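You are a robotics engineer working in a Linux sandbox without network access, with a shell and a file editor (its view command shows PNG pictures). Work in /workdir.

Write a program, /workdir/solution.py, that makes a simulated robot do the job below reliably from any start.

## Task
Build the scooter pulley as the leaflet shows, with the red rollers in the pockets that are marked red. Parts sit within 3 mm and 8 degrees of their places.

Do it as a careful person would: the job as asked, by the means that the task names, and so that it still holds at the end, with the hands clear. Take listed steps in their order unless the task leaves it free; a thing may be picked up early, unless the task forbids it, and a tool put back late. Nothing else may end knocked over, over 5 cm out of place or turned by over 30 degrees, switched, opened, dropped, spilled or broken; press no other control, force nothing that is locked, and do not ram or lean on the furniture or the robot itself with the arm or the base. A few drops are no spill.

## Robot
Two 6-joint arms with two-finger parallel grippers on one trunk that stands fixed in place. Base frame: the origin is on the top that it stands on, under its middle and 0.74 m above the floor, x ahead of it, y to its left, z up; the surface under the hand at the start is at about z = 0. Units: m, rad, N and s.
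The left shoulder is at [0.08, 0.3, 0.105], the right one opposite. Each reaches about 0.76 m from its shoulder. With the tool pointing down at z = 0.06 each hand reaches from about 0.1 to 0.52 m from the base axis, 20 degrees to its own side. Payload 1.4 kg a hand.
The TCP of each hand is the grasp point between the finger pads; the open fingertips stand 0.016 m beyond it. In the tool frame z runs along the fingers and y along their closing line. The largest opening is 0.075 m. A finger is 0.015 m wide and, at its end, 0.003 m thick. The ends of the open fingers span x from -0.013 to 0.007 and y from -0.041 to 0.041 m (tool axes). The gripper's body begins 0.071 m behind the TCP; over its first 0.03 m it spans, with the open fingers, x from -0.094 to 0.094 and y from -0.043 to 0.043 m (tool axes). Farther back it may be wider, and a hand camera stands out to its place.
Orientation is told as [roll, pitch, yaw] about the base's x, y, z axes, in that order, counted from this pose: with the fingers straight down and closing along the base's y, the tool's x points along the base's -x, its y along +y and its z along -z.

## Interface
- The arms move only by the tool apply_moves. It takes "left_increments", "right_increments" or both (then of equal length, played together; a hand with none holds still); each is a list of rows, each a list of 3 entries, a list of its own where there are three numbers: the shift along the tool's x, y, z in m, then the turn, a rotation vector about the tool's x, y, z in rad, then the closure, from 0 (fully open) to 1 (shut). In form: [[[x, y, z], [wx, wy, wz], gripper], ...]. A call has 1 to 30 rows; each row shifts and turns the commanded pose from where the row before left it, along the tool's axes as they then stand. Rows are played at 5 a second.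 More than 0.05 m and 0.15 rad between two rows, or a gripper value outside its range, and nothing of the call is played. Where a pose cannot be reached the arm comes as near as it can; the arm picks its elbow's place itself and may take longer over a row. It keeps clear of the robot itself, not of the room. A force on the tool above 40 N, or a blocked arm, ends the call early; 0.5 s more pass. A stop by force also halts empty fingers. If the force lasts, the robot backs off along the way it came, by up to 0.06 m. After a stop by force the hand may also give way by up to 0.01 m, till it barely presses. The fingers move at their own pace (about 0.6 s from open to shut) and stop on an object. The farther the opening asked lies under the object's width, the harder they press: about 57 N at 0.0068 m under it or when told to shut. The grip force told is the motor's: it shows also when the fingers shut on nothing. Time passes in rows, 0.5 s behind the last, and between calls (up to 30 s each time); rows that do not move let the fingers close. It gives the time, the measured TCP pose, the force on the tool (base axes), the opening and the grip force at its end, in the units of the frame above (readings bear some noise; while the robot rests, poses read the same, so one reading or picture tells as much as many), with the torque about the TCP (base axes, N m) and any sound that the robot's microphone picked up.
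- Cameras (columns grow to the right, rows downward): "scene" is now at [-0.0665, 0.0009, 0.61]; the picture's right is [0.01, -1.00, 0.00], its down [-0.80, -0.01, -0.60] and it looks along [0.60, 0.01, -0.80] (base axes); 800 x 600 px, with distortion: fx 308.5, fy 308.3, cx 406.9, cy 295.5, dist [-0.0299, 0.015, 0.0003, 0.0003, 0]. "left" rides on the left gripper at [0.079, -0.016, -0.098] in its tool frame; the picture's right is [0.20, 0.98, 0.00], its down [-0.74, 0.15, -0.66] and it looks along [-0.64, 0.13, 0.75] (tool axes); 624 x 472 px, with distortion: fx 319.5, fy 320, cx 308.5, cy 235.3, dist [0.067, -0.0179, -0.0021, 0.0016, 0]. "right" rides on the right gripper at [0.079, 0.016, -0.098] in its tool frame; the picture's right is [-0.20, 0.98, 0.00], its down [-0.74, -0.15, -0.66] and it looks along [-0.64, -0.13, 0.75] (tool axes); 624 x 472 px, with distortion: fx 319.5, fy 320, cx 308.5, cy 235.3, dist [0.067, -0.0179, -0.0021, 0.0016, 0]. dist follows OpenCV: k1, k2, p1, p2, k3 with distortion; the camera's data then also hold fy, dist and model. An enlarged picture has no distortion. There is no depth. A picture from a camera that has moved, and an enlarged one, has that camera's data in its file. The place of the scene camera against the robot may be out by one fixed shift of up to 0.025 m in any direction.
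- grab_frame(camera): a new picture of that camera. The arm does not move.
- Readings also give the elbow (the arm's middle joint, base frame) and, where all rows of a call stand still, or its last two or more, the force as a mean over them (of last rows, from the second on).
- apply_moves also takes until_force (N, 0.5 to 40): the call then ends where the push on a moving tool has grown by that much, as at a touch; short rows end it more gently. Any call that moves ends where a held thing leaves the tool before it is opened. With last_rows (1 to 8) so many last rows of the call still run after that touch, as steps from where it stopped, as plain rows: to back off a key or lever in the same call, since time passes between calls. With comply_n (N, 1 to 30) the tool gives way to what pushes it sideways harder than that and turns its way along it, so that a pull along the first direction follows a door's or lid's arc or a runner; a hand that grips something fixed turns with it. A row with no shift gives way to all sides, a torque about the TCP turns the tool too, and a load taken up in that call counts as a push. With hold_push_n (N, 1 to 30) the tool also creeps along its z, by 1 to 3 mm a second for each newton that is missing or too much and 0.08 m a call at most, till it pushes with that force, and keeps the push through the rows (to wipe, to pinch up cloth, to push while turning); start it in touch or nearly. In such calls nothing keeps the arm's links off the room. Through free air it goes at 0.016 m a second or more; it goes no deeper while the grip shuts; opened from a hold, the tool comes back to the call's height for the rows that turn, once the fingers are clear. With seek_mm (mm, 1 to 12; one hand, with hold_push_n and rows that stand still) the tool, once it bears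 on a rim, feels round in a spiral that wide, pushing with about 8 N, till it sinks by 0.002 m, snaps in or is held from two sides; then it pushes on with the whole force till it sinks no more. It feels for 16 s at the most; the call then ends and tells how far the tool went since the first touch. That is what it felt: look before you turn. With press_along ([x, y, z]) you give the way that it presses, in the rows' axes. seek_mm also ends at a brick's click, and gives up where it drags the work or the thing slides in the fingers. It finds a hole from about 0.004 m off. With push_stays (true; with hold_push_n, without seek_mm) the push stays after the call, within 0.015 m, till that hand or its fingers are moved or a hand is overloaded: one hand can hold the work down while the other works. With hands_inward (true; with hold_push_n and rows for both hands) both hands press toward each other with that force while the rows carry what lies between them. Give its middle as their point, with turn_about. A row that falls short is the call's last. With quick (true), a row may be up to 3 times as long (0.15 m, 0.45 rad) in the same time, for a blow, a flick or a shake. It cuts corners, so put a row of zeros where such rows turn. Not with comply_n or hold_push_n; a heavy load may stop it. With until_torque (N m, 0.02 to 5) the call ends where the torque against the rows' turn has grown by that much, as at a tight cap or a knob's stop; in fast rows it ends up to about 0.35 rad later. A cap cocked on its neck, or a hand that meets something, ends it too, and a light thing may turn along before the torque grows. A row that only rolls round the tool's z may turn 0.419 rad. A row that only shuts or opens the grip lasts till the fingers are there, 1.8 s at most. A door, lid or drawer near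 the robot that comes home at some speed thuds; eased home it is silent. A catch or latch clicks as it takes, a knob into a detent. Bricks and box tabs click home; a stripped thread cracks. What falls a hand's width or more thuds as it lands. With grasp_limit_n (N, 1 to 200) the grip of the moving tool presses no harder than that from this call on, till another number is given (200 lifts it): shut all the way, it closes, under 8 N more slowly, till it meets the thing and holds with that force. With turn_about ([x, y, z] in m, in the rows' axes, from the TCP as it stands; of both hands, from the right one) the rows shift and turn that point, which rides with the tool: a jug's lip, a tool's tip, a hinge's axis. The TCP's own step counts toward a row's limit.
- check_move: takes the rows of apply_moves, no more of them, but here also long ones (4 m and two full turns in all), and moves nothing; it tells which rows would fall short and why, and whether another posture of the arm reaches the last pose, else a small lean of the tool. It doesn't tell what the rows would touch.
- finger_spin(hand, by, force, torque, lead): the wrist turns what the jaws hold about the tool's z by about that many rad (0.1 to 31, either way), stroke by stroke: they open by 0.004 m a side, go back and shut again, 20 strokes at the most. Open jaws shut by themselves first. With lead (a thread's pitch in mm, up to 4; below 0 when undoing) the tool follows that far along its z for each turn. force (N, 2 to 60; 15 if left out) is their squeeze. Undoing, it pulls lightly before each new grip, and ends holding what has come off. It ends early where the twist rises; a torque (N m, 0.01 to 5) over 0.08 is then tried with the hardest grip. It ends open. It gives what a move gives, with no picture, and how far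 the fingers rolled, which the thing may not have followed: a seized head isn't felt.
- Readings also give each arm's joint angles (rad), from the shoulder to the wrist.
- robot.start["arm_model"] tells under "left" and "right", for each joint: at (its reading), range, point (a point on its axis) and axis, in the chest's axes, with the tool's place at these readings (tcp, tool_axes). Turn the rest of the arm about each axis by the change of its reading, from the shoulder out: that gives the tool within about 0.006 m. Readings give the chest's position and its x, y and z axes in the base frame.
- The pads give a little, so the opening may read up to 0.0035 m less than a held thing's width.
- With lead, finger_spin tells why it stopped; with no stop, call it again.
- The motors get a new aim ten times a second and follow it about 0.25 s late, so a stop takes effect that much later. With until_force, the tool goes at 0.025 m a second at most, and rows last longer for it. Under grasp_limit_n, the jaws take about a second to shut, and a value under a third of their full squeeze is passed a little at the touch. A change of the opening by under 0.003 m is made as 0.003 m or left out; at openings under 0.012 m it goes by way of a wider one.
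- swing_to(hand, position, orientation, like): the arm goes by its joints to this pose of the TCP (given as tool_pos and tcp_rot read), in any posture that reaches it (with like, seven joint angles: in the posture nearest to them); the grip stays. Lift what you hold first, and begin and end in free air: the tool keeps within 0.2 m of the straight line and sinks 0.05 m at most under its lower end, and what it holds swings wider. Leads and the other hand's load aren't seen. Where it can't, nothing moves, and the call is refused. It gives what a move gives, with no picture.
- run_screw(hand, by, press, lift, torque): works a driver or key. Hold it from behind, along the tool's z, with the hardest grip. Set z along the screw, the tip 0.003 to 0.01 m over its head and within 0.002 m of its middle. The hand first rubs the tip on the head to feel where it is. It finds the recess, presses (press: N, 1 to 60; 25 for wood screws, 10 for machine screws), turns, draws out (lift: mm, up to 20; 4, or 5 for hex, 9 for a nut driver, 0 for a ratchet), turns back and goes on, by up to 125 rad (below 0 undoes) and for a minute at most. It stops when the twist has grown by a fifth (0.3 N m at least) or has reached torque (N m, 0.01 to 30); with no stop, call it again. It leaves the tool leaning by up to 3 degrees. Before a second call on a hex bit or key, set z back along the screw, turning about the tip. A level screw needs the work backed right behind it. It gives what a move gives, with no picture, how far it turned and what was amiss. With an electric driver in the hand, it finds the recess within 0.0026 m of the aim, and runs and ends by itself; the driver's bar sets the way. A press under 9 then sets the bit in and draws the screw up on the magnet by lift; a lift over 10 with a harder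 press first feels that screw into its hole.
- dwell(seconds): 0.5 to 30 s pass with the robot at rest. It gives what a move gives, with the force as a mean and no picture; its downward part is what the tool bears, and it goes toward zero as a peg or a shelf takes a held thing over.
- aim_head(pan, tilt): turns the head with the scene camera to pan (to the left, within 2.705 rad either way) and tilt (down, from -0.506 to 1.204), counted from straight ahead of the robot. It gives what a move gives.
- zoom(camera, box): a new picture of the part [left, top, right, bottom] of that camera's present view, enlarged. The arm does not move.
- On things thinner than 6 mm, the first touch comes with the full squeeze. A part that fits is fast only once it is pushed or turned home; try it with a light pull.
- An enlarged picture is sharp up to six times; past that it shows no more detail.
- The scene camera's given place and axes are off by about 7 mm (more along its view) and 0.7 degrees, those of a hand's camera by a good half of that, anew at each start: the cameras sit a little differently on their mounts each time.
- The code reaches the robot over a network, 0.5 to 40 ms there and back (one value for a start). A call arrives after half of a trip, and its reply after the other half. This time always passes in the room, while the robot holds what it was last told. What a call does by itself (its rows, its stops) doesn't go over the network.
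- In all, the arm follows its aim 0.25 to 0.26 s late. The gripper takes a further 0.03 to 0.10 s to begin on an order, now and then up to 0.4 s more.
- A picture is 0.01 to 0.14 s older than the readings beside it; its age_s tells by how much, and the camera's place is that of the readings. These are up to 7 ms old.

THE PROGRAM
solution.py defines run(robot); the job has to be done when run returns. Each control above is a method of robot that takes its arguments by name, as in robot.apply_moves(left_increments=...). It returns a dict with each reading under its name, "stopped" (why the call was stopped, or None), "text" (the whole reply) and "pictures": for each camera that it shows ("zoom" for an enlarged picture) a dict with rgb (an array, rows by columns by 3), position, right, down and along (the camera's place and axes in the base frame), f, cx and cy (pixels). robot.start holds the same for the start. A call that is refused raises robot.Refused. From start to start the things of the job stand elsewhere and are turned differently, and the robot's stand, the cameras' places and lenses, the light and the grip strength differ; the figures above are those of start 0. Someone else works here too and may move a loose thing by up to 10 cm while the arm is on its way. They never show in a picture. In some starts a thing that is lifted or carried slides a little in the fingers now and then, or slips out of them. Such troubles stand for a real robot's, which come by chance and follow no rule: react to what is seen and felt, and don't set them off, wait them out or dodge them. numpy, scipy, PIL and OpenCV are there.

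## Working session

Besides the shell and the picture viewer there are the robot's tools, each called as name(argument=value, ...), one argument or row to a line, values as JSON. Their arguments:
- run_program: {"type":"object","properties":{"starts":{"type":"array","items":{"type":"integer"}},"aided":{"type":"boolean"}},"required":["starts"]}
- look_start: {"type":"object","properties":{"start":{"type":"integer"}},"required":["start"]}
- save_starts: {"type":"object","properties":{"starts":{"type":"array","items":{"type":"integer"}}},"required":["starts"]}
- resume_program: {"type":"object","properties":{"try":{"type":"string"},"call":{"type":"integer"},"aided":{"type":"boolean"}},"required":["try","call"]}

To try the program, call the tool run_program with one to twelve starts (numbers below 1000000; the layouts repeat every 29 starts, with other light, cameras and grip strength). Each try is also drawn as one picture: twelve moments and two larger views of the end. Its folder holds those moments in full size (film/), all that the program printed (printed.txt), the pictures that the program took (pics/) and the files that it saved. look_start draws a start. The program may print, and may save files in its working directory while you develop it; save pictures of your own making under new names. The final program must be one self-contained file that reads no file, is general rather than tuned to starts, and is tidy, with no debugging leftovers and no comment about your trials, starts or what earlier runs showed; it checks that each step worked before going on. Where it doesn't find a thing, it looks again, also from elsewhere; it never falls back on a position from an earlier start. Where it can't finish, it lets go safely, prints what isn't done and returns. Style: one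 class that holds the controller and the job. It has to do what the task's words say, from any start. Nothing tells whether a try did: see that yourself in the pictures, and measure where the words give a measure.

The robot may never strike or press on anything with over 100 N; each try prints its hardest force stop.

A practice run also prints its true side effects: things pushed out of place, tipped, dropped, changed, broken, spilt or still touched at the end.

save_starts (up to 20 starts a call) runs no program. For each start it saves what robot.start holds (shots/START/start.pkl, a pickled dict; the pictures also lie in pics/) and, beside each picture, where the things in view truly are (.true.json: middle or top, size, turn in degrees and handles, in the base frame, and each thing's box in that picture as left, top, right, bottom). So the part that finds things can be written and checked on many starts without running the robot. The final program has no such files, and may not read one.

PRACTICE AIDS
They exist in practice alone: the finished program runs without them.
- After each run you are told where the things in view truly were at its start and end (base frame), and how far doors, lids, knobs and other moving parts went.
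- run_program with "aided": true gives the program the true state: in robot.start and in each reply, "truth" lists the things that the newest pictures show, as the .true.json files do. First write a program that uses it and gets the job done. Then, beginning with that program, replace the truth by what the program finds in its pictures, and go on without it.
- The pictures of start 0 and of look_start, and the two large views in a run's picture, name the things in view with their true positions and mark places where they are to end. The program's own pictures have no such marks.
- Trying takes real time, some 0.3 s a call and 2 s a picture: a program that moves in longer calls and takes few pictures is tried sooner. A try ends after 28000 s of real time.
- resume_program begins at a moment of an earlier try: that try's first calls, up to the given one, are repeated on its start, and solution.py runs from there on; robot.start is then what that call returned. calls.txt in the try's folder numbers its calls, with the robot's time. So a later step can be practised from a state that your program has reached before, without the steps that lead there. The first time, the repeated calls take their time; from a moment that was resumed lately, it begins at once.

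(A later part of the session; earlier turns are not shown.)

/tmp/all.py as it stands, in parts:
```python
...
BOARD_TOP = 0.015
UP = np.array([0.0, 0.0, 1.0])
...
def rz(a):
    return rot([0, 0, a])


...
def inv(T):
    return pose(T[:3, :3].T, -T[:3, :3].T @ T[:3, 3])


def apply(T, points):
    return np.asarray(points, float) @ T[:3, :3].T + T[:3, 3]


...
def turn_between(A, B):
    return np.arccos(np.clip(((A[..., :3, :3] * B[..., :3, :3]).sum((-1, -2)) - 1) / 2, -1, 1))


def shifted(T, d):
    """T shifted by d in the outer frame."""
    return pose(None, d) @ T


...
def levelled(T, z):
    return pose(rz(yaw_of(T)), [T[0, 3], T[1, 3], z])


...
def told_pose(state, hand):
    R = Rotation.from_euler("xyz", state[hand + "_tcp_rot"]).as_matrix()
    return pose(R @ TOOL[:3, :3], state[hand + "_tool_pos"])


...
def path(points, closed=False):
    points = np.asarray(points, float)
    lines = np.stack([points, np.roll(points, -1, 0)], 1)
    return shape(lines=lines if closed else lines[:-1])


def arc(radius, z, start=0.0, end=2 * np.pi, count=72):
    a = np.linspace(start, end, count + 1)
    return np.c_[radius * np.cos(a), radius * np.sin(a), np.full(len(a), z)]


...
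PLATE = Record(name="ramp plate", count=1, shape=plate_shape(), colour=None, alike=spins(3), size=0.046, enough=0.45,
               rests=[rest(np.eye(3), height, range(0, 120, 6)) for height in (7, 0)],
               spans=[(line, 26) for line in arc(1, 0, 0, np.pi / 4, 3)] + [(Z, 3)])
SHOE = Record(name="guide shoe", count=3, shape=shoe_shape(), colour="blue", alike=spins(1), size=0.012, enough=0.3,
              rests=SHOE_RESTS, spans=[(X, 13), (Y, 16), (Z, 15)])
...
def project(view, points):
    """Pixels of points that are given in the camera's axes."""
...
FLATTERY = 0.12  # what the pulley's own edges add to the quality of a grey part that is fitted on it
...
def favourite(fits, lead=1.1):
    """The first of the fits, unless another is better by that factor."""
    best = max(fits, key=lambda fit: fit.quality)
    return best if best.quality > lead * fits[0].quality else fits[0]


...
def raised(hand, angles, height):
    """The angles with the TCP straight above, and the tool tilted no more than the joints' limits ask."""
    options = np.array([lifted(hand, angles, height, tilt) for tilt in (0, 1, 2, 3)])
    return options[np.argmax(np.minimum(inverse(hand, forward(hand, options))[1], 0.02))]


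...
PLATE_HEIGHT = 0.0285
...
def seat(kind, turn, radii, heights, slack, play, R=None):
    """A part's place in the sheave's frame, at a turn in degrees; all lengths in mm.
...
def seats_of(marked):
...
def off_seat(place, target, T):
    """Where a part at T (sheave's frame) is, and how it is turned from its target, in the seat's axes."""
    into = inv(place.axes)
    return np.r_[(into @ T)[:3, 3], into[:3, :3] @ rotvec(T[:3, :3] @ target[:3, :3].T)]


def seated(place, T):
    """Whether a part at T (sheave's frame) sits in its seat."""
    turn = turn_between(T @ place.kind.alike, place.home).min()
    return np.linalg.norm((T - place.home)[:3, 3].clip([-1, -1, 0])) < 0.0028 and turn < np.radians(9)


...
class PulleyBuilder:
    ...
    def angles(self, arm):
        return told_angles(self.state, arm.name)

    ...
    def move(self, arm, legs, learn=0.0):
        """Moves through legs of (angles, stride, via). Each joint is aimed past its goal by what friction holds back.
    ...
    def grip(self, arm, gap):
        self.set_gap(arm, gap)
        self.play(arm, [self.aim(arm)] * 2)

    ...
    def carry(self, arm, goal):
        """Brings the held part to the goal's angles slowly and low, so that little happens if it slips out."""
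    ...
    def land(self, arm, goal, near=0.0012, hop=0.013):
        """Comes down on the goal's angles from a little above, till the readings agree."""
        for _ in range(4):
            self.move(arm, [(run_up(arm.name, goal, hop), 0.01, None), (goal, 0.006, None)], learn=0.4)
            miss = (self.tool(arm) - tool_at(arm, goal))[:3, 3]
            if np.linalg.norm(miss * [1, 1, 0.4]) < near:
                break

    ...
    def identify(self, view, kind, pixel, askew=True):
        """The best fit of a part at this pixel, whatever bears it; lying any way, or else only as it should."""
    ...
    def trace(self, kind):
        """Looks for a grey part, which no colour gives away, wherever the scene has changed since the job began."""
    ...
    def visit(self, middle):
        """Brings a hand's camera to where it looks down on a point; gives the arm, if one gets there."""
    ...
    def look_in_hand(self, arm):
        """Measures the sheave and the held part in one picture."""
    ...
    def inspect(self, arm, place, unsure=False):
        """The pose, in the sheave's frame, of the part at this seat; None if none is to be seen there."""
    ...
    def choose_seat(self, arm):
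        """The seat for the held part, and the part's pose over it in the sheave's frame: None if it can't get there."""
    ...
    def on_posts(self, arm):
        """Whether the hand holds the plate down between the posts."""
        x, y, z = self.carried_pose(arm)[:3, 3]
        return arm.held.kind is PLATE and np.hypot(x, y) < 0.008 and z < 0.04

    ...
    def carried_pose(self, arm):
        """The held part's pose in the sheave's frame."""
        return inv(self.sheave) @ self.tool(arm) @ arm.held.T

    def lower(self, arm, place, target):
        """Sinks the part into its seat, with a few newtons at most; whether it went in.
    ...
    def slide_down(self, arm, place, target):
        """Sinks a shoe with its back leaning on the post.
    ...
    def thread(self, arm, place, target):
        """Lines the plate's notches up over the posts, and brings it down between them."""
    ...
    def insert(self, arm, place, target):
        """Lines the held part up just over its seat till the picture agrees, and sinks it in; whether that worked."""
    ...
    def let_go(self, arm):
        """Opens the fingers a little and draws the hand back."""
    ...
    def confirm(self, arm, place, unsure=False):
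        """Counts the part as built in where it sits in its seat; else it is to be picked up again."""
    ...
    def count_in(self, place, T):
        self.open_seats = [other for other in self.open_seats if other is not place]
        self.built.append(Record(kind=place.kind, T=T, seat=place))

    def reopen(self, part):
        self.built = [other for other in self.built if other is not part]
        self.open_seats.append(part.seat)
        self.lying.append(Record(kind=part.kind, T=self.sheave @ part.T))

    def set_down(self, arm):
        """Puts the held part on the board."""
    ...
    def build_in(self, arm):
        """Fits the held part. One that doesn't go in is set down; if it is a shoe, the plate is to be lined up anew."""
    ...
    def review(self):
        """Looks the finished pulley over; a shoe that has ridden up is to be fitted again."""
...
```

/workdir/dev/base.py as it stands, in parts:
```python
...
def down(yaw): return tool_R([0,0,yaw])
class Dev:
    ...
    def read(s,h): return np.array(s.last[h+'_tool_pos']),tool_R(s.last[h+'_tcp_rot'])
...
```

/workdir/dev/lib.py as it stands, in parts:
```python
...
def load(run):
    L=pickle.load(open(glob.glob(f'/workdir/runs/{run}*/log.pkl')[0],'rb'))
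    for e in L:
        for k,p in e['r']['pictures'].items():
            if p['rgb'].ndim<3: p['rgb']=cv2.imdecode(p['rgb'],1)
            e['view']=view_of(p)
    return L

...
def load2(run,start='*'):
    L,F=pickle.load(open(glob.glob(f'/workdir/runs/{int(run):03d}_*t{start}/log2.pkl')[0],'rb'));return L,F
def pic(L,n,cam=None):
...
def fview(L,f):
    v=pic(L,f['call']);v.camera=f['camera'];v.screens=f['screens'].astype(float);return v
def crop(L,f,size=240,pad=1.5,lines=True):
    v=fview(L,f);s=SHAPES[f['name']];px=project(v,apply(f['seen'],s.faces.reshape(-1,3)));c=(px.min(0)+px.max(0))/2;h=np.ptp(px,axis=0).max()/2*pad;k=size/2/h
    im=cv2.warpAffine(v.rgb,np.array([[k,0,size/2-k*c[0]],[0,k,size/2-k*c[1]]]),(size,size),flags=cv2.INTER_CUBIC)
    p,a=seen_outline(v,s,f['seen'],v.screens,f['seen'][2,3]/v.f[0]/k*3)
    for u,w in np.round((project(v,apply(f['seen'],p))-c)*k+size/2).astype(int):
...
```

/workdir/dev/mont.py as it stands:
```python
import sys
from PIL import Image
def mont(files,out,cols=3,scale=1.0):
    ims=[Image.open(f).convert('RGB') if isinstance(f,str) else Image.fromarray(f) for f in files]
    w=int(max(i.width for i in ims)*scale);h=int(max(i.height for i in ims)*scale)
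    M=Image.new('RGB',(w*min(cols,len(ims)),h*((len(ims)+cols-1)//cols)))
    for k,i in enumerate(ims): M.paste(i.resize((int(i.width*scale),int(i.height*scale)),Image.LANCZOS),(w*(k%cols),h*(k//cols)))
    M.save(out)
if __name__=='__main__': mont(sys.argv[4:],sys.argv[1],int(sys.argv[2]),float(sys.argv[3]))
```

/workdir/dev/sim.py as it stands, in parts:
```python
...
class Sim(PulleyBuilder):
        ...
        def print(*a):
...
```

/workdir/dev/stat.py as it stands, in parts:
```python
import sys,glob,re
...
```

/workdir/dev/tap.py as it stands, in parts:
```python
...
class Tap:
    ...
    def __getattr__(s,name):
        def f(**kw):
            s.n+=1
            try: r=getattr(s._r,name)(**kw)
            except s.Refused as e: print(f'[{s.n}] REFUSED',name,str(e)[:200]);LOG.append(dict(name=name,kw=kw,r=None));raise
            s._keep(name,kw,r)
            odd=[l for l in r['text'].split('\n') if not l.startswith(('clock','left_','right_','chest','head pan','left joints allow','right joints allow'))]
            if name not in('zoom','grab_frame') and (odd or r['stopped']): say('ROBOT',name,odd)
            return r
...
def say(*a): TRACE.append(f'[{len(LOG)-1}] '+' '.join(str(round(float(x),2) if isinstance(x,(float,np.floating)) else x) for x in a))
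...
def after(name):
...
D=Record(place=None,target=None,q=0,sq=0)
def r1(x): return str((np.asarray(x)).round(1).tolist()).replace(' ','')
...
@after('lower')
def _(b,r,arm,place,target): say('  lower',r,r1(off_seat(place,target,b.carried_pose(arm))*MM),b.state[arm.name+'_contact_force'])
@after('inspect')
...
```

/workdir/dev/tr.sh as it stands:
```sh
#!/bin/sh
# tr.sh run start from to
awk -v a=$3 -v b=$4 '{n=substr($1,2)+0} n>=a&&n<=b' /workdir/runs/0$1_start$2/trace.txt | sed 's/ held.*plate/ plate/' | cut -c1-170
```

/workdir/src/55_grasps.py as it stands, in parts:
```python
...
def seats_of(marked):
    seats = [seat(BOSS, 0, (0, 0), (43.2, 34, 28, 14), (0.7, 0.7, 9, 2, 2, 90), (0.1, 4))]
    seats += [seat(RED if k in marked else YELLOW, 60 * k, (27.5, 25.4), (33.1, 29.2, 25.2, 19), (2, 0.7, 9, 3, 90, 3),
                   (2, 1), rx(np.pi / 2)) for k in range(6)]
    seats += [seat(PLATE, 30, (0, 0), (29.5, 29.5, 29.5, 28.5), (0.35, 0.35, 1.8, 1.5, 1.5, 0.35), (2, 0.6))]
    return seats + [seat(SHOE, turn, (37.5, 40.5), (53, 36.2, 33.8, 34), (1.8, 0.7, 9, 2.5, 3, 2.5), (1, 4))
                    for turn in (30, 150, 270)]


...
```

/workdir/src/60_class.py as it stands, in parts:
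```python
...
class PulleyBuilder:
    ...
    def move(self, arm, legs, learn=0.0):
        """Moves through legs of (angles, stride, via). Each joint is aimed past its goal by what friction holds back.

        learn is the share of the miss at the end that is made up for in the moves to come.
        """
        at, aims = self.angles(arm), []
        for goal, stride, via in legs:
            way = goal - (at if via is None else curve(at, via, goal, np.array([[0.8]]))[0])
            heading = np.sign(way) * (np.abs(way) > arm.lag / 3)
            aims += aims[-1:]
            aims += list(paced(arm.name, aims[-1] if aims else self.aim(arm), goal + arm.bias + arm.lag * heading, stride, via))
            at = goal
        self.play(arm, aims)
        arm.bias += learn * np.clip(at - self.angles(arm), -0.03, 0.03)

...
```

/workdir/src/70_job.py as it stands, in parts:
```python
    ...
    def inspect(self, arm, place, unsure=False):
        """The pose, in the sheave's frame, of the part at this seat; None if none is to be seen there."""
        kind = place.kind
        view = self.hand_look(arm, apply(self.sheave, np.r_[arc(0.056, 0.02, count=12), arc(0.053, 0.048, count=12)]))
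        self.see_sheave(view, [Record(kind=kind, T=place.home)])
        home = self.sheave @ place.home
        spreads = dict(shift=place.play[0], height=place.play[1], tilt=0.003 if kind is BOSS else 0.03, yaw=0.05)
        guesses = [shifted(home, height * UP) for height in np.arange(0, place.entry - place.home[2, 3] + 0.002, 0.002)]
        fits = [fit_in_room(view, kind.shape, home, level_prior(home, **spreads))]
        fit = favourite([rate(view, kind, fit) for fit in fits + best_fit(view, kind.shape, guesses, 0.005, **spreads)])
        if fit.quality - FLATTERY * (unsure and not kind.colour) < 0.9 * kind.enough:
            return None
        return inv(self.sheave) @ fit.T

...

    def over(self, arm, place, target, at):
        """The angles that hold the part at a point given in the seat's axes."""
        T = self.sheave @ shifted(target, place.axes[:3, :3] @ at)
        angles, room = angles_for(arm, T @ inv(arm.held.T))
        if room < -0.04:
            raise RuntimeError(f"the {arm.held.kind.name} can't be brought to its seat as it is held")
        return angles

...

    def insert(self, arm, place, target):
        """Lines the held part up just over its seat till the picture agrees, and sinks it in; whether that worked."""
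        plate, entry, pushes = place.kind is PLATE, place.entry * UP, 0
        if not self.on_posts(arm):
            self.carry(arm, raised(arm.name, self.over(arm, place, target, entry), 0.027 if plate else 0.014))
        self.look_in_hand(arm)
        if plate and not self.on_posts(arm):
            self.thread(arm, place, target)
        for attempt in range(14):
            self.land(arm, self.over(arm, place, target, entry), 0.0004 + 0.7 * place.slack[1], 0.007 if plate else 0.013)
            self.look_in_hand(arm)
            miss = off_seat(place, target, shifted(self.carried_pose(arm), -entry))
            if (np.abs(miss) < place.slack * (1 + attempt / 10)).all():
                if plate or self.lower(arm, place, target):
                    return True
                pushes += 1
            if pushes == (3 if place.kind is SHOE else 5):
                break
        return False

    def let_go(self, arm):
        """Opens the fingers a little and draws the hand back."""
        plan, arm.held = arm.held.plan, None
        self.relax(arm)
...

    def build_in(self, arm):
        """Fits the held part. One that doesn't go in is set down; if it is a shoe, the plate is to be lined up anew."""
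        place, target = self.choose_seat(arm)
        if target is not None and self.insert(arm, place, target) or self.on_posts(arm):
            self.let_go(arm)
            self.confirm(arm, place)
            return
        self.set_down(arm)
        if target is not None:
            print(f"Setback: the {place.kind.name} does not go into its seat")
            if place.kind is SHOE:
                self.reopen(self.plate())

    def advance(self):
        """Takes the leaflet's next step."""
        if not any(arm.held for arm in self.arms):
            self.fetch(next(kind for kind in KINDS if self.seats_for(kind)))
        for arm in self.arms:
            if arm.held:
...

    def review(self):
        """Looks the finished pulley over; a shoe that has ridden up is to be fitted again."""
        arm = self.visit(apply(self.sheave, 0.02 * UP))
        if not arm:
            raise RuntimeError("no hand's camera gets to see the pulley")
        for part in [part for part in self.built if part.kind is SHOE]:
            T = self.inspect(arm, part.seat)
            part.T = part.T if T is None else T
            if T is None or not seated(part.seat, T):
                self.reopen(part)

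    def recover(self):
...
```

```bash
cd /workdir && cat > dev/t_cock.py <<'E'
# identify() at the seat for low-quality roller inspections
exec(open('/workdir/dev/lib.py').read())
np.set_printoptions(precision=1,suppress=True,linewidth=200)
import time
cases=[(29,30,277),(31,35,107),(30,27,196),(28,27,364),(29,56,196),(24,21,98),(28,1,231),(24,21,117),(29,1,198),(31,36,123),(28,30,200),(29,25,218)]
ims=[]
for run_,start,n in cases:
    try: L,F=load2(run_,start)
    except Exception as e: print(run_,start,e);continue
    f=[f for f in F if f['call']==n and f['tag']=='seat'][0];s=[g for g in F if g['call']==n and g['tag']=='see'][0]
    v=fview(L,f);kind=KIND[f['name']]
    b=PulleyBuilder.__new__(PulleyBuilder);b.sheave=s['camera']@s['seen'];b.built=[];b.board=levelled(b.sheave,BOARD_TOP)
    T=inv(b.sheave)@f['camera']@f['seen']
    place=min(seats_of([0,2,4])[1:7],key=lambda p:np.linalg.norm((p.home-T)[:3,3]))
    t=time.time()
    g=b.identify(v,kind,project(v,f['seen'][:3,3]))
    G=inv(b.sheave)@g.T
    print(run_,start,n,'seat q %.2f'%f['q'],'identify %.2f'%g.quality,seated(place,G),off_seat(place,place.home,G)[:3]*1e3,'turn %.0f'%np.degrees(turn_between(G@kind.alike,place.home).min()),'%.1fs'%(time.time()-t))
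    ims+=[crop(L,f,200,2),crop(L,{**f,'seen':g.seen,'q':g.quality,'tag':'id'},200,2)]
mont(ims,'/tmp/m.png',6)
E
python dev/t_cock.py
```

```text
29 30 277 seat q 0.29 identify 0.74 False [-1.3 -0.6 24.7] turn 57 2.7s
31 35 107 seat q 0.30 identify 0.83 False [-2.2  1.1 25.7] turn 53 2.2s
30 27 196 seat q 0.42 identify 0.42 False [ 7.2  2.1 17.8] turn 86 1.7s
28 27 364 seat q 0.45 identify 0.49 False [11.7  1.7 17.3] turn 79 2.2s
29 56 196 seat q 0.48 identify 0.52 False [ 9.7  1.8 17.6] turn 84 1.8s
24 21 98 seat q 0.54 identify 0.55 True [-2.3 -0.2 18.6] turn 2 2.2s
28 1 231 seat q 0.54 identify 0.57 False [ 2.3 -0.7 24.2] turn 4 2.5s
24 21 117 seat q 0.55 identify 0.53 True [-2.4 -0.2 19.3] turn 3 2.6s
29 1 198 seat q 0.55 identify 0.54 False [ 0.4 -0.6 21.4] turn 0 2.2s
31 36 123 seat q 0.55 identify 0.55 True [-1.2  0.3 19.6] turn 0 1.8s
28 30 200 seat q 0.56 identify 0.60 False [ 2.3 -0.8 25.4] turn 0 2.5s
29 25 218 seat q 0.57 identify 0.60 False [ 3.7 -1.  25.8] turn 1 2.6s
```

```bash
cd /workdir && cat > dev/t_platez.py <<'E'
import glob,re,sys,numpy as np
rows=[]
for f in sorted(glob.glob('/workdir/runs/0[23]*_*/trace.txt')):
    if int(f.split('/')[-2][:3])<int(sys.argv[1]): continue
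    kind=None;hist=[]
    for l in open(f):
        if '== picked' in l: kind=l.split()[3]
        if ' miss ' in l and kind=='ramp':
            m=[float(x) for x in l.split('[')[2].split(']')[0].split(',')]
            if m[2]<43: hist.append((m[2],round(np.hypot(m[3],m[4]),1)))
    if hist and max(h[0] for h in hist)>30.6: print(f.split('/')[-2],len(hist),[(float(a),float(b)) for a,b in hist[:14]])
E
python dev/t_platez.py 23
```

```text
023_start13 3 [(31.3, 0.9), (29.1, 0.9), (29.2, 0.5)]
024_start24 11 [(29.7, 0.7), (28.9, 1.2), (30.4, 0.1), (31.0, 0.9), (28.9, 0.5), (30.7, 1.4), (29.0, 1.8), (28.1, 0.3), (28.0, 0.7), (29.7, 0.4), (30.2, 0.4)]
024_start28 7 [(30.9, 0.2), (28.2, 0.2), (28.3, 0.1), (30.6, 0.4), (28.3, 0.3), (28.3, 0.2), (28.4, 0.4)]
028_start25 9 [(32.6, 10.0), (28.7, 0.9), (28.9, 0.5), (28.7, 0.6), (28.8, 0.2), (29.0, 0.3), (39.2, 1.5), (39.7, 10.2), (40.6, 15.6)]
029_start25 4 [(42.8, 0.7), (31.0, 0.5), (30.2, 0.4), (28.5, 0.7)]
029_start56 3 [(31.8, 0.4), (28.4, 0.4), (30.4, 0.1)]
030_start27 14 [(41.5, 0.8), (28.7, 0.5), (29.4, 0.4), (29.6, 0.1), (28.7, 1.0), (30.4, 1.5), (29.5, 0.3), (30.4, 1.3), (29.6, 0.8), (28.3, 0.4), (29.4, 0.3), (28.4, 0.5), (29.7, 1.1), (28.7, 0.7)]
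031_start34 3 [(31.6, 0.4), (28.8, 0.4), (29.7, 0.7)]
031_start35 60 [(33.7, 5.8), (33.1, 6.5), (32.2, 9.3), (33.5, 6.7), (38.9, 1.3), (39.7, 1.7), (39.9, 1.7), (39.9, 0.8), (40.6, 1.3), (33.8, 4.8), (31.9, 8.8), (32.5, 8.7), (32.5, 9.1), (35.1, 4.8)]
031_start37 3 [(29.3, 0.6), (29.4, 0.3), (30.8, 0.2)]
```

```bash
cd /workdir && python dev/stat.py 31 | grep start41; sh dev/tr.sh 31 41 215 400 | cut -c1-150 | head -70
```

```text
031_start41  bo:... re:... re:....S re:... ye:.... ye:..s. ye:..s. ra:...... gu0.2:.s..vs gu0.4:..vv gu0.9:..vvvvvvF.vvvvvvF.vvvvvvFS ra:..s. gu0.3:..vv
[216]   miss [-0.3,-0.1,30.0,0.2,-0.1,0.4] q 0.74 0.79 held [-0.0,-0.0,-2.0,0.0,0.5,0.4]  
[221]   seat True [-0.3,-0.1,28.4,0.0,0.1,0.3] 0.72 [0.77 0.77 0.7 ] 
[225] sight gui0.89[-104.8,-56.6,6.3]/0
[227] == picked guide shoe left  cost 0.21 gap 15.1 at [-4.2,0.0,16.9] t 385.4
[231]   miss [-3.1,0.8,69.4,-0.2,1.2,-0.5] q 0.79 0.87 plate [-0.4,-0.1,28.6,0.3,0.5,0.5] notch [0.1,0.7,0.4]
[234]   miss [-2.0,-0.1,52.5,0.0,0.5,0.1] q 0.81 0.86 plate [-0.4,-0.1,28.4,0.0,0.4,0.4] notch [0.1,0.7,0.0]
[236]   miss [0.1,0.0,52.3,0.0,-0.2,0.1] q 0.82 0.87 plate [-0.4,-0.1,28.4,-0.0,0.4,0.4] notch [0.1,0.7,-0.0]
[241]   miss [3.1,0.2,33.8,0.1,0.2,-0.9] q 0.84 0.79 plate [-0.2,-0.5,28.5,-0.7,0.1,-0.5] notch [-0.3,0.1,-0.3]
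[241]   lower True [3.1,0.2,33.8,0.1,0.2,-0.9] [0.0, 1.8, 2.4]
[246]   seat True [2.5,0.3,33.5,-0.2,0.6,1.1] 0.8 [0.71 0.71 0.71 0.71 0.71 0.82 0.83 0.81 0.82] plate [-0.3,-0.6,28.3,-0.1,-0.0,-0.2] notch [-0.4,0.4
[250] sight gui0.91[-195.1,154.2,7.6]/1
[253] == picked guide shoe left  cost 0.49 gap 15.1 at [-5.2,-0.0,16.1] t 433.2
[257]   miss [-2.0,0.1,66.5,0.5,0.8,0.2] q 0.81 0.88 plate [-0.3,-0.5,28.4,0.0,-0.1,-0.3] notch [-0.3,-0.7,0.0]
[260]   miss [0.1,0.6,53.2,-0.1,0.2,0.1] q 0.81 0.85 plate [-0.3,-0.5,28.3,0.1,-0.2,-0.3] notch [-0.3,-0.8,-0.0]
[264]   miss [3.4,-0.4,38.1,-0.4,0.4,-0.8] q 0.83 0.88 plate [-0.2,-0.5,28.7,0.0,1.2,-0.8] notch [-0.2,-1.1,-0.6]
[268]   miss [3.5,-0.4,33.4,-0.1,0.4,0.7] q 0.83 0.87 plate [-0.4,-0.3,28.6,0.4,0.9,0.0] notch [-0.4,-0.3,-0.6]
[268]   lower True [3.5,-0.4,33.4,-0.1,0.4,0.7] [0.9, -0.8, 2.1]
[273]   seat True [2.6,-0.3,33.9,-0.8,0.8,0.9] 0.77 [0.7  0.7  0.7  0.7  0.7  0.86 0.86 0.86 0.87] plate [-0.6,-0.5,28.4,-0.1,0.1,-0.4] notch [-0.6,-0
[277] sight gui0.92[-35.5,-127.8,7.5]/1
[281] == picked guide shoe left  cost 0.93 gap 15.1 at [-6.1,0.0,14.2] t 479.4
[284]   miss [-0.2,0.2,69.5,0.1,2.1,0.2] q 0.77 0.83 plate [-0.5,-0.3,28.4,-0.2,-0.0,-0.1] notch [0.6,-0.4,0.0]
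[287]   miss [-0.4,0.3,53.9,-0.0,0.3,-0.1] q 0.78 0.85 plate [-0.6,-0.3,28.4,-0.1,0.0,-0.1] notch [0.6,-0.4,0.0]
[291]   miss [3.9,0.1,37.3,-0.2,-2.5,0.6] q 0.75 0.81 plate [-0.1,-0.4,28.7,2.3,-1.0,0.5] notch [0.4,0.5,-1.6]
[295]   miss [3.8,0.8,35.4,0.4,0.9,-0.0] q 0.76 0.83 plate [-0.1,-0.3,28.6,1.6,-1.0,0.7] notch [0.3,0.5,-1.3]
[299]   miss [3.6,-0.1,37.3,0.1,0.2,0.2] q 0.76 0.82 plate [-0.1,-0.4,28.7,1.9,-1.1,0.7] notch [0.4,0.6,-1.4]
[303]   miss [3.1,-0.1,37.5,0.2,1.3,-0.2] q 0.77 0.84 plate [-0.2,-0.5,28.7,2.0,-1.2,0.8] notch [0.4,0.6,-1.4]
[307]   miss [3.6,0.7,35.7,-0.1,3.0,-0.6] q 0.78 0.82 plate [-0.2,-0.4,28.6,1.9,-0.7,0.4] notch [0.5,0.3,-1.3]
[311]   miss [4.1,0.6,37.0,-0.3,-1.8,-1.0] q 0.77 0.83 plate [-0.5,-0.4,28.7,2.6,-0.9,-0.4] notch [0.6,-0.5,-1.7]
[312]   lower False [1.3,0.3,42.6,0.0,-0.1,-0.0] [-1.9, 1.5, -0.2]
[315]   miss [-0.1,-0.0,52.5,0.2,2.4,-0.0] q 0.7 0.84 plate [-0.6,-0.1,28.4,-0.1,-0.1,-0.6] notch [0.4,-0.9,-0.1]
[319]   miss [4.3,-0.0,35.3,0.5,-1.9,0.1] q 0.74 0.8 plate [-0.5,-0.3,28.6,2.1,-1.0,-0.4] notch [0.5,-0.6,-1.6]
[323]   miss [3.7,-0.1,35.6,0.5,0.5,0.4] q 0.76 0.82 plate [-0.3,-0.1,28.6,1.6,-1.0,-0.1] notch [0.2,-0.3,-1.3]
[327]   miss [3.8,-0.2,35.5,0.5,3.1,0.2] q 0.76 0.83 plate [-0.3,-0.1,28.6,1.8,-1.0,-0.0] notch [0.2,-0.2,-1.3]
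[331]   miss [3.0,-0.2,36.1,0.5,-1.5,0.5] q 0.76 0.85 plate [-0.2,-0.2,28.6,2.0,-1.1,0.5] notch [0.2,0.3,-1.5]
[335]   miss [4.0,-0.1,37.1,0.4,2.8,0.3] q 0.77 0.81 plate [-0.2,-0.2,28.7,2.0,-1.2,0.7] notch [0.2,0.5,-1.4]
[339]   miss [3.9,0.1,37.2,-0.0,-2.2,-0.1] q 0.73 0.82 plate [-0.2,-0.5,28.7,2.3,-1.1,0.7] notch [0.5,0.6,-1.6]
[340]   lower False [3.3,2.0,45.6,-0.0,-0.7,0.2] [-1.5, 0.2, -0.9]
[344]   miss [-0.6,-0.2,52.3,0.3,2.4,0.3] q 0.74 0.84 plate [-0.2,-0.3,28.4,-0.1,-0.0,0.4] notch [0.3,0.2,-0.1]
[349]   miss [3.4,0.5,36.2,0.1,-1.5,-0.5] q 0.76 0.82 plate [-0.2,-0.5,28.6,1.7,-0.9,0.8] notch [0.5,0.6,-1.3]
[353]   miss [3.8,0.6,35.5,0.2,0.4,0.0] q 0.78 0.84 plate [-0.2,-0.5,28.6,1.7,-1.0,0.7] notch [0.5,0.6,-1.3]
[357]   miss [3.6,0.6,35.8,0.2,3.3,-0.4] q 0.77 0.83 plate [0.1,0.2,28.6,1.7,-1.0,0.2] notch [-0.2,0.1,-1.2]
[361]   miss [2.8,0.4,36.5,-0.0,-1.8,-0.3] q 0.78 0.82 plate [0.1,0.2,28.7,2.0,-0.8,0.2] notch [-0.2,0.1,-1.3]
[365]   miss [3.5,0.6,35.6,0.4,3.6,0.3] q 0.78 0.82 plate [0.0,0.2,28.6,1.9,-1.2,0.4] notch [-0.2,0.2,-1.5]
[369]   miss [3.8,0.1,37.4,0.9,-2.1,0.0] q 0.74 0.82 plate [0.1,-0.0,28.7,2.3,-1.2,0.8] notch [-0.1,0.7,-1.7]
[370]   lower False [1.7,0.3,44.2,0.4,-0.0,-0.3] [2.0, 0.0, -0.2]
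[377] Setback: the guide shoe does not go into its seat
[381] sight ram0.67[2.3,3.1,34.1]/1
[383] == picked ramp plate left  cost 0.32 gap 25.0 at [-5.2,-0.0,21.7] t 653.8
[384]   miss [0.9,-0.8,28.3,-0.2,0.1,0.2] q 0.8 0.72 held [-3.3,-0.3,5.4,1.0,-1.2,-0.3]  
[388]   miss [0.5,-0.2,28.3,-0.1,-0.0,-0.2] q 0.8 0.71 held [-3.4,-0.2,5.4,1.0,-1.6,-0.3] SLID 
[390]   miss [-0.1,-0.0,28.3,-0.1,-0.0,0.2] q 0.8 0.71 held [-3.4,-0.3,5.5,0.9,-1.6,-0.4] SLID 
[395]   seat True [-0.1,0.0,28.2,-0.2,-0.0,0.8] 0.79 [0.69 0.69 0.52] 
[399] sight gui0.93[-6.5,-106.4,6.5]/0
```

```bash
cd /workdir && cat > dev/t_true.py <<'E'
# t_true.py run start from to : true poses (sheave frame) of the highest shoe and the plate in each picture
exec(open('/workdir/dev/lib.py').read())
np.set_printoptions(precision=1,suppress=True,linewidth=200)
L,F=load2(*sys.argv[1:3])
for n in range(int(sys.argv[3]),int(sys.argv[4])):
    r=L[n]['r']
    if L[n]['name']!='zoom' or not r.get('truth'): continue
    t=r['truth'];sh=[x for x in t if 'sheave' in x['name']]
    if not sh: continue
    sh=sh[0];c=np.array(sh['centre']);R=rz(-np.radians(sh['yaw']))
    out=[]
    for x in t:
        p=R@(np.array(x['centre'])-c)*1e3
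        if 'shoe' in x['name'] and np.hypot(*p[:2])<60: out.append('shoe r%.1f a%.1f z%.1f y%.0f t%.0f'%(np.hypot(*p[:2]),np.degrees(np.arctan2(p[1],p[0])),x['centre'][2]*1e3-15,(x['yaw']-sh['yaw'])%360,x.get('tilt',0)))
        if 'plate' in x['name']: out.append('plate %s z%.1f y%.0f t%.0f'%(p[:2],x['centre'][2]*1e3-15,(x['yaw']-sh['yaw'])%120,x.get('tilt',0)))
    print(n,sh['yaw'],' | '.join(out))
E
python dev/t_true.py 31 41 284 345; python - <<'E'
exec(open('/workdir/dev/lib.py').read())
L,F=load2(31,41);print(L[291]['r']['truth'][:3])
ims=[]
for n in (287,291,295,299,319,323,327,335):
    f=[f for f in F if f['call']==n and f['tag']=='load'][0];ims.append(crop(L,f,300,2.0,lines=False))
mont(ims,'/tmp/m.png',4)
E
```

```text
284 -140.0 plate [-0.8  0.6] z36.0 y0 t0 | shoe r40.5 a29.8 z34.0 y30 t0 | shoe r36.5 a149.5 z70.0 y150 t1 | shoe r39.8 a-91.1 z34.0 y270 t0
287 -140.0 plate [-0.8  0.6] z36.0 y0 t0 | shoe r40.5 a29.8 z34.0 y30 t0 | shoe r36.7 a151.0 z54.0 y149 t1 | shoe r39.8 a-91.1 z34.0 y270 t0
291 -141.0 plate [0. 0.] z36.0 y0 t3 | shoe r40.9 a29.5 z35.0 y30 t1 | shoe r40.4 a149.5 z38.0 y150 t1 | shoe r41.2 a-89.9 z35.0 y270 t3
295 -141.0 plate [0. 0.] z36.0 y0 t2 | shoe r40.9 a29.5 z35.0 y30 t2 | shoe r40.6 a150.9 z36.0 y150 t2 | shoe r41.2 a-89.9 z35.0 y270 t2
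299 -141.0 plate [-0.8  0.6] z36.0 y0 t3 | shoe r40.9 a29.5 z35.0 y30 t1 | shoe r40.4 a149.5 z37.0 y150 t2 | shoe r40.6 a-91.0 z35.0 y270 t3
303 -142.0 plate [-0.8  0.6] z36.0 y1 t3 | shoe r39.6 a31.3 z35.0 y30 t1 | shoe r40.4 a150.5 z37.0 y150 t2 | shoe r40.6 a-90.0 z35.0 y270 t3
307 -141.0 plate [-0.8  0.6] z36.0 y0 t2 | shoe r39.9 a28.9 z35.0 y30 t2 | shoe r40.4 a149.5 z36.0 y149 t1 | shoe r40.6 a-91.0 z35.0 y269 t2
311 -141.0 plate [-0.8  0.6] z36.0 y0 t3 | shoe r40.5 a30.8 z36.0 y30 t3 | shoe r40.6 a150.9 z38.0 y149 t1 | shoe r40.6 a-91.0 z35.0 y270 t1
315 -140.0 plate [-0.8  0.6] z36.0 y119 t0 | shoe r40.5 a29.8 z34.0 y29 t0 | shoe r36.5 a149.5 z53.0 y149 t1 | shoe r40.6 a-92.0 z34.0 y270 t0
319 -141.0 plate [-0.8  0.6] z36.0 y0 t2 | shoe r40.5 a30.8 z35.0 y30 t2 | shoe r40.6 a150.9 z36.0 y150 t1 | shoe r40.6 a-91.0 z35.0 y270 t2
323 -141.0 plate [-0.8  0.6] z36.0 y0 t2 | shoe r40.9 a29.5 z35.0 y30 t2 | shoe r40.4 a149.5 z36.0 y150 t1 | shoe r40.6 a-91.0 z35.0 y270 t2
327 -141.0 plate [-0.8  0.6] z36.0 y0 t2 | shoe r40.9 a29.5 z35.0 y30 t2 | shoe r40.4 a149.5 z36.0 y150 t1 | shoe r40.6 a-91.0 z35.0 y270 t2
331 -141.0 plate [-0.8  0.6] z36.0 y0 t2 | shoe r40.9 a29.5 z35.0 y30 t2 | shoe r40.4 a149.5 z36.0 y150 t1 | shoe r40.6 a-91.0 z35.0 y270 t2
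335 -142.0 plate [-0.8  0.6] z36.0 y1 t2 | shoe r40.9 a30.5 z35.0 y30 t1 | shoe r40.3 a149.1 z38.0 y150 t1 | shoe r40.6 a-90.0 z35.0 y270 t2
339 -142.0 plate [-0.8  0.6] z36.0 y0 t3 | shoe r39.9 a29.9 z35.0 y30 t1 | shoe r40.3 a149.1 z38.0 y150 t1 | shoe r40.6 a-90.0 z35.0 y270 t3
344 -142.0 plate [0. 0.] z36.0 y0 t0 | shoe r40.9 a30.5 z34.0 y30 t0 | shoe r36.3 a149.9 z53.0 y150 t1 | shoe r40.6 a-90.0 z34.0 y270 t0
[{'name': 'red roller', 'centre': [0.389, 0.156, 0.034], 'size': [0.018, 0.018, 0.014], 'yaw': -138.0, 'tilt': 90, 'foot_top_z': [0.024, 0.045]}, {'name': 'yellow roller', 'centre': [0.413, 0.147, 0.034], 'size': [0.018, 0.018, 0.014], 'yaw': -81.0, 'tilt': 90, 'foot_top_z': [0.021, 0.046]}, {'name': 'red roller', 'centre': [0.433, 0.163, 0.034], 'size': [0.018, 0.018, 0.014], 'yaw': -24.0, 'tilt': 89, 'foot_top_z': [0.023, 0.045]}]
```

View /tmp/m.png

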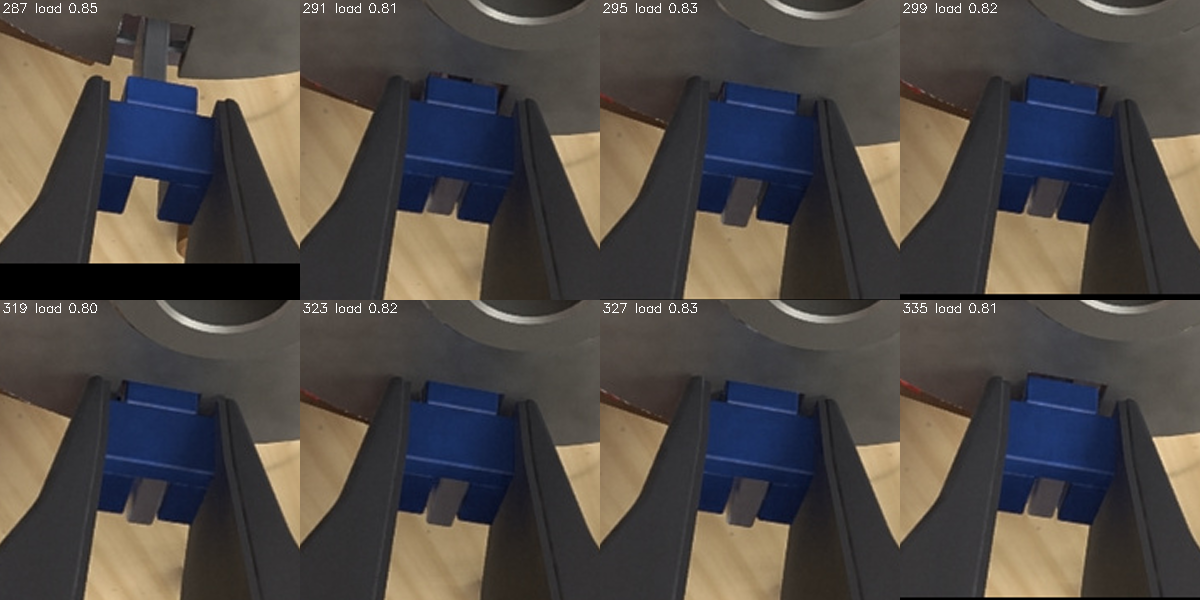

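```bash
cd /workdir && cat > dev/t_shoez.py <<'E'
exec(open('/workdir/dev/lib.py').read())
import re,collections
tab=collections.defaultdict(list)
for f in sorted(glob.glob('/workdir/runs/0[23]*_*/trace.txt')):
    name=f.split('/')[-2]
    if int(name[:3])<29: continue
    L,F=pickle.load(open(f.replace('trace.txt','log2.pkl'),'rb'))
    kind=None
    for l in open(f):
        if '== picked' in l: kind=l.split()[3];cost=float(l.split('cost ')[1].split()[0])
        if ' miss ' in l and kind=='guide' and 'notch' in l:
            n=int(l[1:].split(']')[0]);m=[float(x) for x in l.split('[')[2].split(']')[0].split(',')]
            risen=float(l.split('notch [')[1].split(']')[0].split(',')[2])
            t=L[n]['r'].get('truth')
            if m[2]>43 or not t: continue
            ld=[g for g in F if g['call']==n and g['tag']=='load'][0];se=[g for g in F if g['call']==n and g['tag']=='see'][0]
            p=(ld['camera']@ld['seen'])[:3,3]-(se['camera']@se['seen'])[:3,3]
            sh=[x for x in t if 'sheave' in x['name']];pl=[x for x in t if 'plate' in x['name']];ss=[x for x in t if 'shoe' in x['name']]
            if not(sh and pl and ss): continue
            s=min(ss,key=lambda x:np.linalg.norm((np.array(x['centre'])-sh[0]['centre'])[:2]-p[:2]))
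            z=s['centre'][2]*1e3-15
            tab[round(z-min(risen,0))].append((round(m[2]-min(risen,0),1),name[1:3]+name[9:],n))
for k in sorted(tab):
    v=sorted(tab[k]);print(k,len(v),'low',v[:4],'med',v[len(v)//2][0],'high',v[-2:])
E
python dev/t_shoez.py
```

```text
33 7 low [(34.0, '3057', 258), (34.0, '3142', 300), (34.1, '3139', 230), (34.2, '3140', 304)] med 34.2 high [(36.4, '3027', 689), (36.8, '3027', 687)]
34 32 low [(33.5, '3132', 401), (33.8, '291', 524), (33.8, '3051', 254), (33.9, '3132', 355)] med 34.8 high [(37.2, '3027', 681), (37.7, '3027', 675)]
35 19 low [(34.4, '3136', 324), (34.5, '3141', 415), (34.8, '3051', 217), (34.8, '3137', 268)] med 35.1 high [(37.4, '3027', 679), (37.4, '3083', 411)]
36 10 low [(35.0, '3083', 452), (35.2, '3030', 465), (35.4, '3133', 283), (36.1, '3027', 605)] med 36.5 high [(36.6, '3133', 211), (36.7, '2956', 595)]
37 20 low [(35.7, '3134', 305), (36.7, '3027', 561), (36.7, '3141', 295), (36.8, '3141', 327)] med 37.1 high [(38.4, '3030', 423), (39.0, '291', 401)]
38 38 low [(36.9, '3141', 319), (37.1, '3141', 365), (37.6, '3141', 331), (37.7, '3133', 279)] med 38.8 high [(40.0, '291', 399), (40.7, '2925', 381)]
39 77 low [(38.4, '291', 453), (38.4, '291', 492), (38.4, '291', 504), (38.5, '291', 451)] med 39.5 high [(42.0, '291', 658), (42.1, '291', 620)]
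40 12 low [(38.7, '3141', 311), (38.8, '3141', 339), (38.9, '2956', 534), (38.9, '3141', 291)] med 39.3 high [(42.5, '291', 565), (42.5, '291', 567)]
```

```bash
cd /workdir && cat > dev/t_lowz.py <<'E'
exec(open('/workdir/dev/lib.py').read())
rows=[]
for f in sorted(glob.glob('/workdir/runs/0[23]*_*/trace.txt')):
    name=f.split('/')[-2]
    if int(name[:3])<29: continue
    L,F=pickle.load(open(f.replace('trace.txt','log2.pkl'),'rb'))
    kind=None
    for l in open(f):
        if '== picked' in l: kind=l.split()[3];arm='right' if 'right' in l else 'left';hist=[]
        if kind not in('red','yellow'): continue
        if ' miss ' in l:
            m=[float(x) for x in l.split('[')[2].split(']')[0].split(',')];hist.append((m[2],m[1]))
        if ' lower ' in l:
            n=int(l[1:].split(']')[0]);T=told_pose(L[n]['r'],arm)
            if hist[-1][0]>28.0: rows.append((round(np.degrees(np.arccos(-T[2,2]))),name[1:3]+'_'+name[9:],n,'True' in l,hist[-3:]))
for r in sorted(rows): print(*r)
E
python dev/t_lowz.py
```

```text
Traceback (most recent call last):
  File "/workdir/dev/t_lowz.py", line 14, in <module>
    n=int(l[1:].split(']')[0]);T=told_pose(L[n]['r'],arm)
                                 ~~~~~~~~~^^^^^^^^^^^^^^^
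  File "/tmp/all.py", line 190, in told_pose
    R = Rotation.from_euler("xyz", state[hand + "_tcp_rot"]).as_matrix()
                                   ~~~~~^^^^^^^^^^^^^^^^^^^
KeyError: 'right_tcp_rot'
```

```bash
cd /workdir && sed -i "s/told_pose(L\[n\]\['r'\],arm)/told_pose(L[n-1]['r'],arm)/" dev/t_lowz.py && python dev/t_lowz.py
```

```text
2 30_53 172 True [(32.5, 0.7), (32.5, -0.1), (28.2, -0.4)]
2 31_35 102 True [(32.4, 0.1), (29.2, -1.1), (29.2, -1.0)]
12 31_39 122 True [(49.8, -0.4), (31.1, -0.1), (28.9, -0.4)]
13 29_1 74 True [(44.2, -2.7), (30.0, -0.4), (28.1, -0.5)]
14 29_30 272 True [(29.7, 0.5), (29.8, 2.3), (29.9, 2.2)]
14 30_30 232 True [(30.7, 0.5), (30.3, 0.6), (30.0, 0.4)]
18 29_27 75 True [(43.9, 3.6), (32.6, -0.3), (29.2, 0.4)]
18 30_27 109 True [(32.3, -3.9), (33.3, 0.6), (28.8, -0.1)]
19 29_25 251 True [(46.6, -0.9), (31.2, 0.7), (28.4, -0.3)]
20 29_25 106 True [(30.0, 0.9), (34.0, -0.1), (28.6, -0.6)]
22 30_30 271 True [(31.2, 1.4), (33.1, 0.3), (28.5, 0.3)]
24 30_30 126 True [(31.8, -0.5), (29.3, -1.1), (28.8, -0.7)]
25 29_1 103 True [(32.5, -0.5), (29.9, -0.9), (29.7, -0.8)]
27 30_27 137 True [(34.7, -0.3), (30.3, 1.1), (28.5, -0.5)]
28 29_56 310 True [(33.1, -0.9), (37.1, -0.5), (28.3, -0.1)]
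28 30_27 305 True [(31.3, -5.9), (32.4, -0.0), (28.7, -0.3)]
28 30_27 397 True [(33.1, 2.2), (30.1, -0.5), (28.4, -0.3)]
28 30_30 312 True [(54.6, -6.6), (31.2, 0.1), (28.9, -0.5)]
28 30_83 337 True [(31.5, -1.3), (33.8, 0.0), (28.8, -0.4)]
29 29_27 254 True [(31.2, -0.3), (29.4, -0.6), (29.4, -0.7)]
37 29_56 157 True [(33.6, 1.3), (33.0, -0.3), (28.4, -0.8)]
38 29_25 172 True [(35.4, 3.3), (33.7, 0.1), (28.4, 0.5)]
38 30_30 177 True [(31.8, 3.1), (35.5, -0.3), (28.3, 0.4)]
39 29_1 155 True [(31.9, 0.2), (29.6, 0.5), (29.7, 1.2)]
39 29_27 152 True [(30.9, 0.0), (29.8, 0.3), (30.0, 1.0)]
39 29_30 149 True [(33.2, 0.8), (29.3, 0.4), (29.3, 0.3)]
39 29_56 404 True [(35.0, 1.3), (32.1, -0.3), (28.7, 0.3)]
39 30_83 154 False [(30.8, 0.1), (30.9, 0.4), (30.9, 0.9)]
39 30_83 166 False [(30.8, 0.6), (30.8, 1.1), (30.9, 1.4)]
39 30_83 174 False [(30.8, 0.9), (30.9, 1.5), (30.9, 1.6)]
39 30_83 182 False [(30.7, -0.0), (30.8, 0.4), (30.8, 0.9)]
39 30_83 190 False [(30.8, 0.3), (30.8, 0.6), (30.9, 0.7)]
49 30_27 191 True [(33.9, 0.2), (29.8, 0.3), (29.3, 0.4)]
50 29_56 191 True [(33.1, -0.0), (30.0, 0.6), (30.0, 1.3)]
```

```bash
cd /workdir && python - <<'E'
import sys;sys.path.insert(0,'dev');from ed import *
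sub(55,"(33.1, 29.2, 25.2, 19)","(33.1, 28.6, 25.2, 19)")
sub(55,"(53, 36.2, 33.8, 34)","(53, 37, 33.8, 34)")
put(70,'lower','''    def lower(self, arm, place, target, leeway):
        """Sinks the part into its seat, with a few newtons at most; whether it went in, but for the leeway."""
        if place.kind is SHOE:
            return self.slide_down(arm, place, target)
        for beyond in (0, 0.003, 0.006):
            self.move(arm, [(self.over(arm, place, target, (place.release - beyond) * UP), 0.005, None)])
            self.look_in_hand(arm)
            _, aside, height = off_seat(place, target, self.carried_pose(arm))[:3]
            if height + max(abs(aside) - 0.001, 0) < place.caught + leeway:
                return True
        return False
''')
put(70,'insert','''    def insert(self, arm, place, target):
        """Lines the held part up just over its seat till the picture agrees, and sinks it in; whether that worked.

        Slanting fingers may come to bear on the sheave first, so a part that stops short again and again gets some leeway.
        """
        plate, entry, balks = place.kind is PLATE, place.entry * UP, 0
        if not self.on_posts(arm):
            self.carry(arm, raised(arm.name, self.over(arm, place, target, entry), 0.027 if plate else 0.014))
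        self.look_in_hand(arm)
        if plate and not self.on_posts(arm):
            self.thread(arm, place, target)
        for attempt in range(16):
            self.land(arm, self.over(arm, place, target, entry), 0.0004 + 0.7 * place.slack[1], 0.007 if plate else 0.013)
            self.look_in_hand(arm)
            miss = off_seat(place, target, shifted(self.carried_pose(arm), -entry))
            lined_up = (np.abs(miss) < place.slack * (1 + attempt / 10)).all()
            if lined_up and (plate or self.lower(arm, place, target, 0.0005 * min(balks, 3))):
                return True
            balks += lined_up or self.propped(arm)
            if balks == (2 if plate else 3 if place.kind is SHOE else 5):
                break
        return False
''')
sub(70,'''    def over(self, arm, place, target, at):''','''    def propped(self, arm):
        """Whether the hand holds the plate with some of its rim well above the seat."""
        rim = apply(self.carried_pose(arm), arc(PLATE.size, 0, count=12))
        return arm.held.kind is PLATE and rim[:, 2].max() > PLATE_HEIGHT + 0.007

    def over(self, arm, place, target, at):''')
put(70,'build_in','''    def build_in(self, arm):
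        """Fits the held part, or else sets it down.

        If a shoe doesn't go in, the plate is to be lined up anew; if the plate doesn't, something under it is amiss.
        """
        place, target = self.choose_seat(arm)
        if target is not None and self.insert(arm, place, target) or self.on_posts(arm) and not self.propped(arm):
            self.let_go(arm)
            self.confirm(arm, place)
            return
        self.set_down(arm)
        if target is not None:
            print(f"Setback: the {place.kind.name} does not go into its seat")
            if place.kind is SHOE:
                self.reopen(self.plate())
            elif place.kind is PLATE:
                self.review()
''')
put(70,'review','''    def review(self):
        """Looks over the built-in parts that the plate doesn't cover; one that is off its seat is to be fitted again."""
        arm = self.visit(apply(self.sheave, 0.02 * UP))
        if not arm:
            raise RuntimeError("no hand's camera gets to see the pulley")
        for part in [part for part in self.built if part.kind is SHOE or not self.plate()]:
            T = self.inspect(arm, part.seat)
            part.T = part.T if T is None else T
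            if T is None or not seated(part.seat, T):
                self.reopen(part)
''')
sub(70,'''        if fit.quality - FLATTERY * (unsure and not kind.colour) < 0.9 * kind.enough:''','''        if kind.colour and fit.quality < 0.5:
            fit = favourite([fit, self.identify(view, kind, project(view, fit.seen[:3, 3]))], 1.4)
        if fit.quality - FLATTERY * (unsure and not kind.colour) < 0.9 * kind.enough:''')
sub(70,'''"""The pose, in the sheave's frame, of the part at this seat; None if none is to be seen there."""''','''"""The pose, in the sheave's frame, of the part in or askew on this seat; None if none is to be seen there."""''')
sub(60,"        arm.bias += learn * np.clip(at - self.angles(arm), -0.03, 0.03)","        arm.bias = np.clip(arm.bias + learn * np.clip(at - self.angles(arm), -0.03, 0.03), -0.06, 0.06)")
E
cat >> dev/tap.py <<'E'
D.bias=0
@after('land')
def _(b,r,arm,*a,**k):
    if np.abs(arm.bias).max()>max(D.bias,0.03): D.bias=np.abs(arm.bias).max();say('  bias',r1(arm.bias*1e3))
E
sed -i "s/'left joints allow','right joints allow'/'left joints allow','right joints allow','stops so far'/" dev/tap.py
cat dev/e_drop.py; cat dev/mk.sh; sh dev/mk.sh
```

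```text
# ---- injected drops (tests recovery)
DR=Record(rng=None,left=None,todo=None)
@after('pick')
def _(b,r,plan):
    if DR.rng is None:
        DR.rng=np.random.default_rng(int(abs(b.robot.start['pictures']['scene']['f'])*1e3)+SEED)
        DR.todo={k.name:int(DR.rng.integers(k.count)) for k in KINDS if k.name[:2] in DROP}
    n=plan.part.kind.name;DR.left=None
    if n in DR.todo:
        DR.todo[n]-=1
        if DR.todo[n]<0: DR.left=int(DR.rng.integers(4,ROWS))
@after('let_go')
def _(b,r,arm): DR.left=None
_play=PulleyBuilder.play
def play(b,arm,aims):
    if DR.left is None or not arm.held or arm.closure<1: return _play(b,arm,aims)
    if DR.left>len(aims): DR.left-=len(aims);return _play(b,arm,aims)
    n,DR.left=DR.left,None;del DR.todo[arm.held.kind.name]
    _play(b,arm,aims[:n]);print('DROP',arm.held.kind.name,r1(b.carried_pose(arm)[:3,3]*1e3))
    b.grip(arm,b.gap(arm)+.005);b.move(arm,[(raised(arm.name,b.angles(arm),.012),.012,None)]);b.grip(arm,0);arm.adrift=True
    raise RuntimeError('injected drop')
PulleyBuilder.play=play
SEED=0;ROWS=70;DROP=('bo','re','ye','ra','gu')
#!/bin/sh
cd /workdir; cat src/*.py dev/tap.py "$@" > solution.py; python -m py_compile solution.py
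python dev/lint.py
```

```bash
cd /workdir && cat > dev/e_cock.py <<'E'


# ---- rollers let go on a pocket's edge (tests the checks and the recovery)
CK=Record(n=0,blind=False,done=set())
_lower=PulleyBuilder.lower
def lower(b,arm,place,target,leeway):
    k=len(b.built)
    if k in (2,6) and k not in CK.done:
        CK.done.add(k);side=(0.0035 if k==2 else -0.0035)
        b.land(arm,b.over(arm,place,target,[0,side,0.033]))
        b.move(arm,[(b.over(arm,place,target,[0,side,0.028]),0.005,None)])
        b.look_in_hand(arm);print('COCK',k);CK.blind=k==6
        return True
    return _lower(b,arm,place,target,leeway)
PulleyBuilder.lower=lower
_confirm=PulleyBuilder.confirm
def confirm(b,arm,place,unsure=False):
    if CK.blind:
        CK.blind=False;b.grip(arm,0.07);b.inspect(arm,place);return b.count_in(place,place.home)
    return _confirm(b,arm,place,unsure)
PulleyBuilder.confirm=confirm
E
sed -i "s/^def _(b,r,arm,place,target): say('  lower'/def _(b,r,arm,place,target,*a): say('  lower'/" dev/tap.py
sh dev/mk.sh dev/e_cock.py
```

```text
(no output)
```

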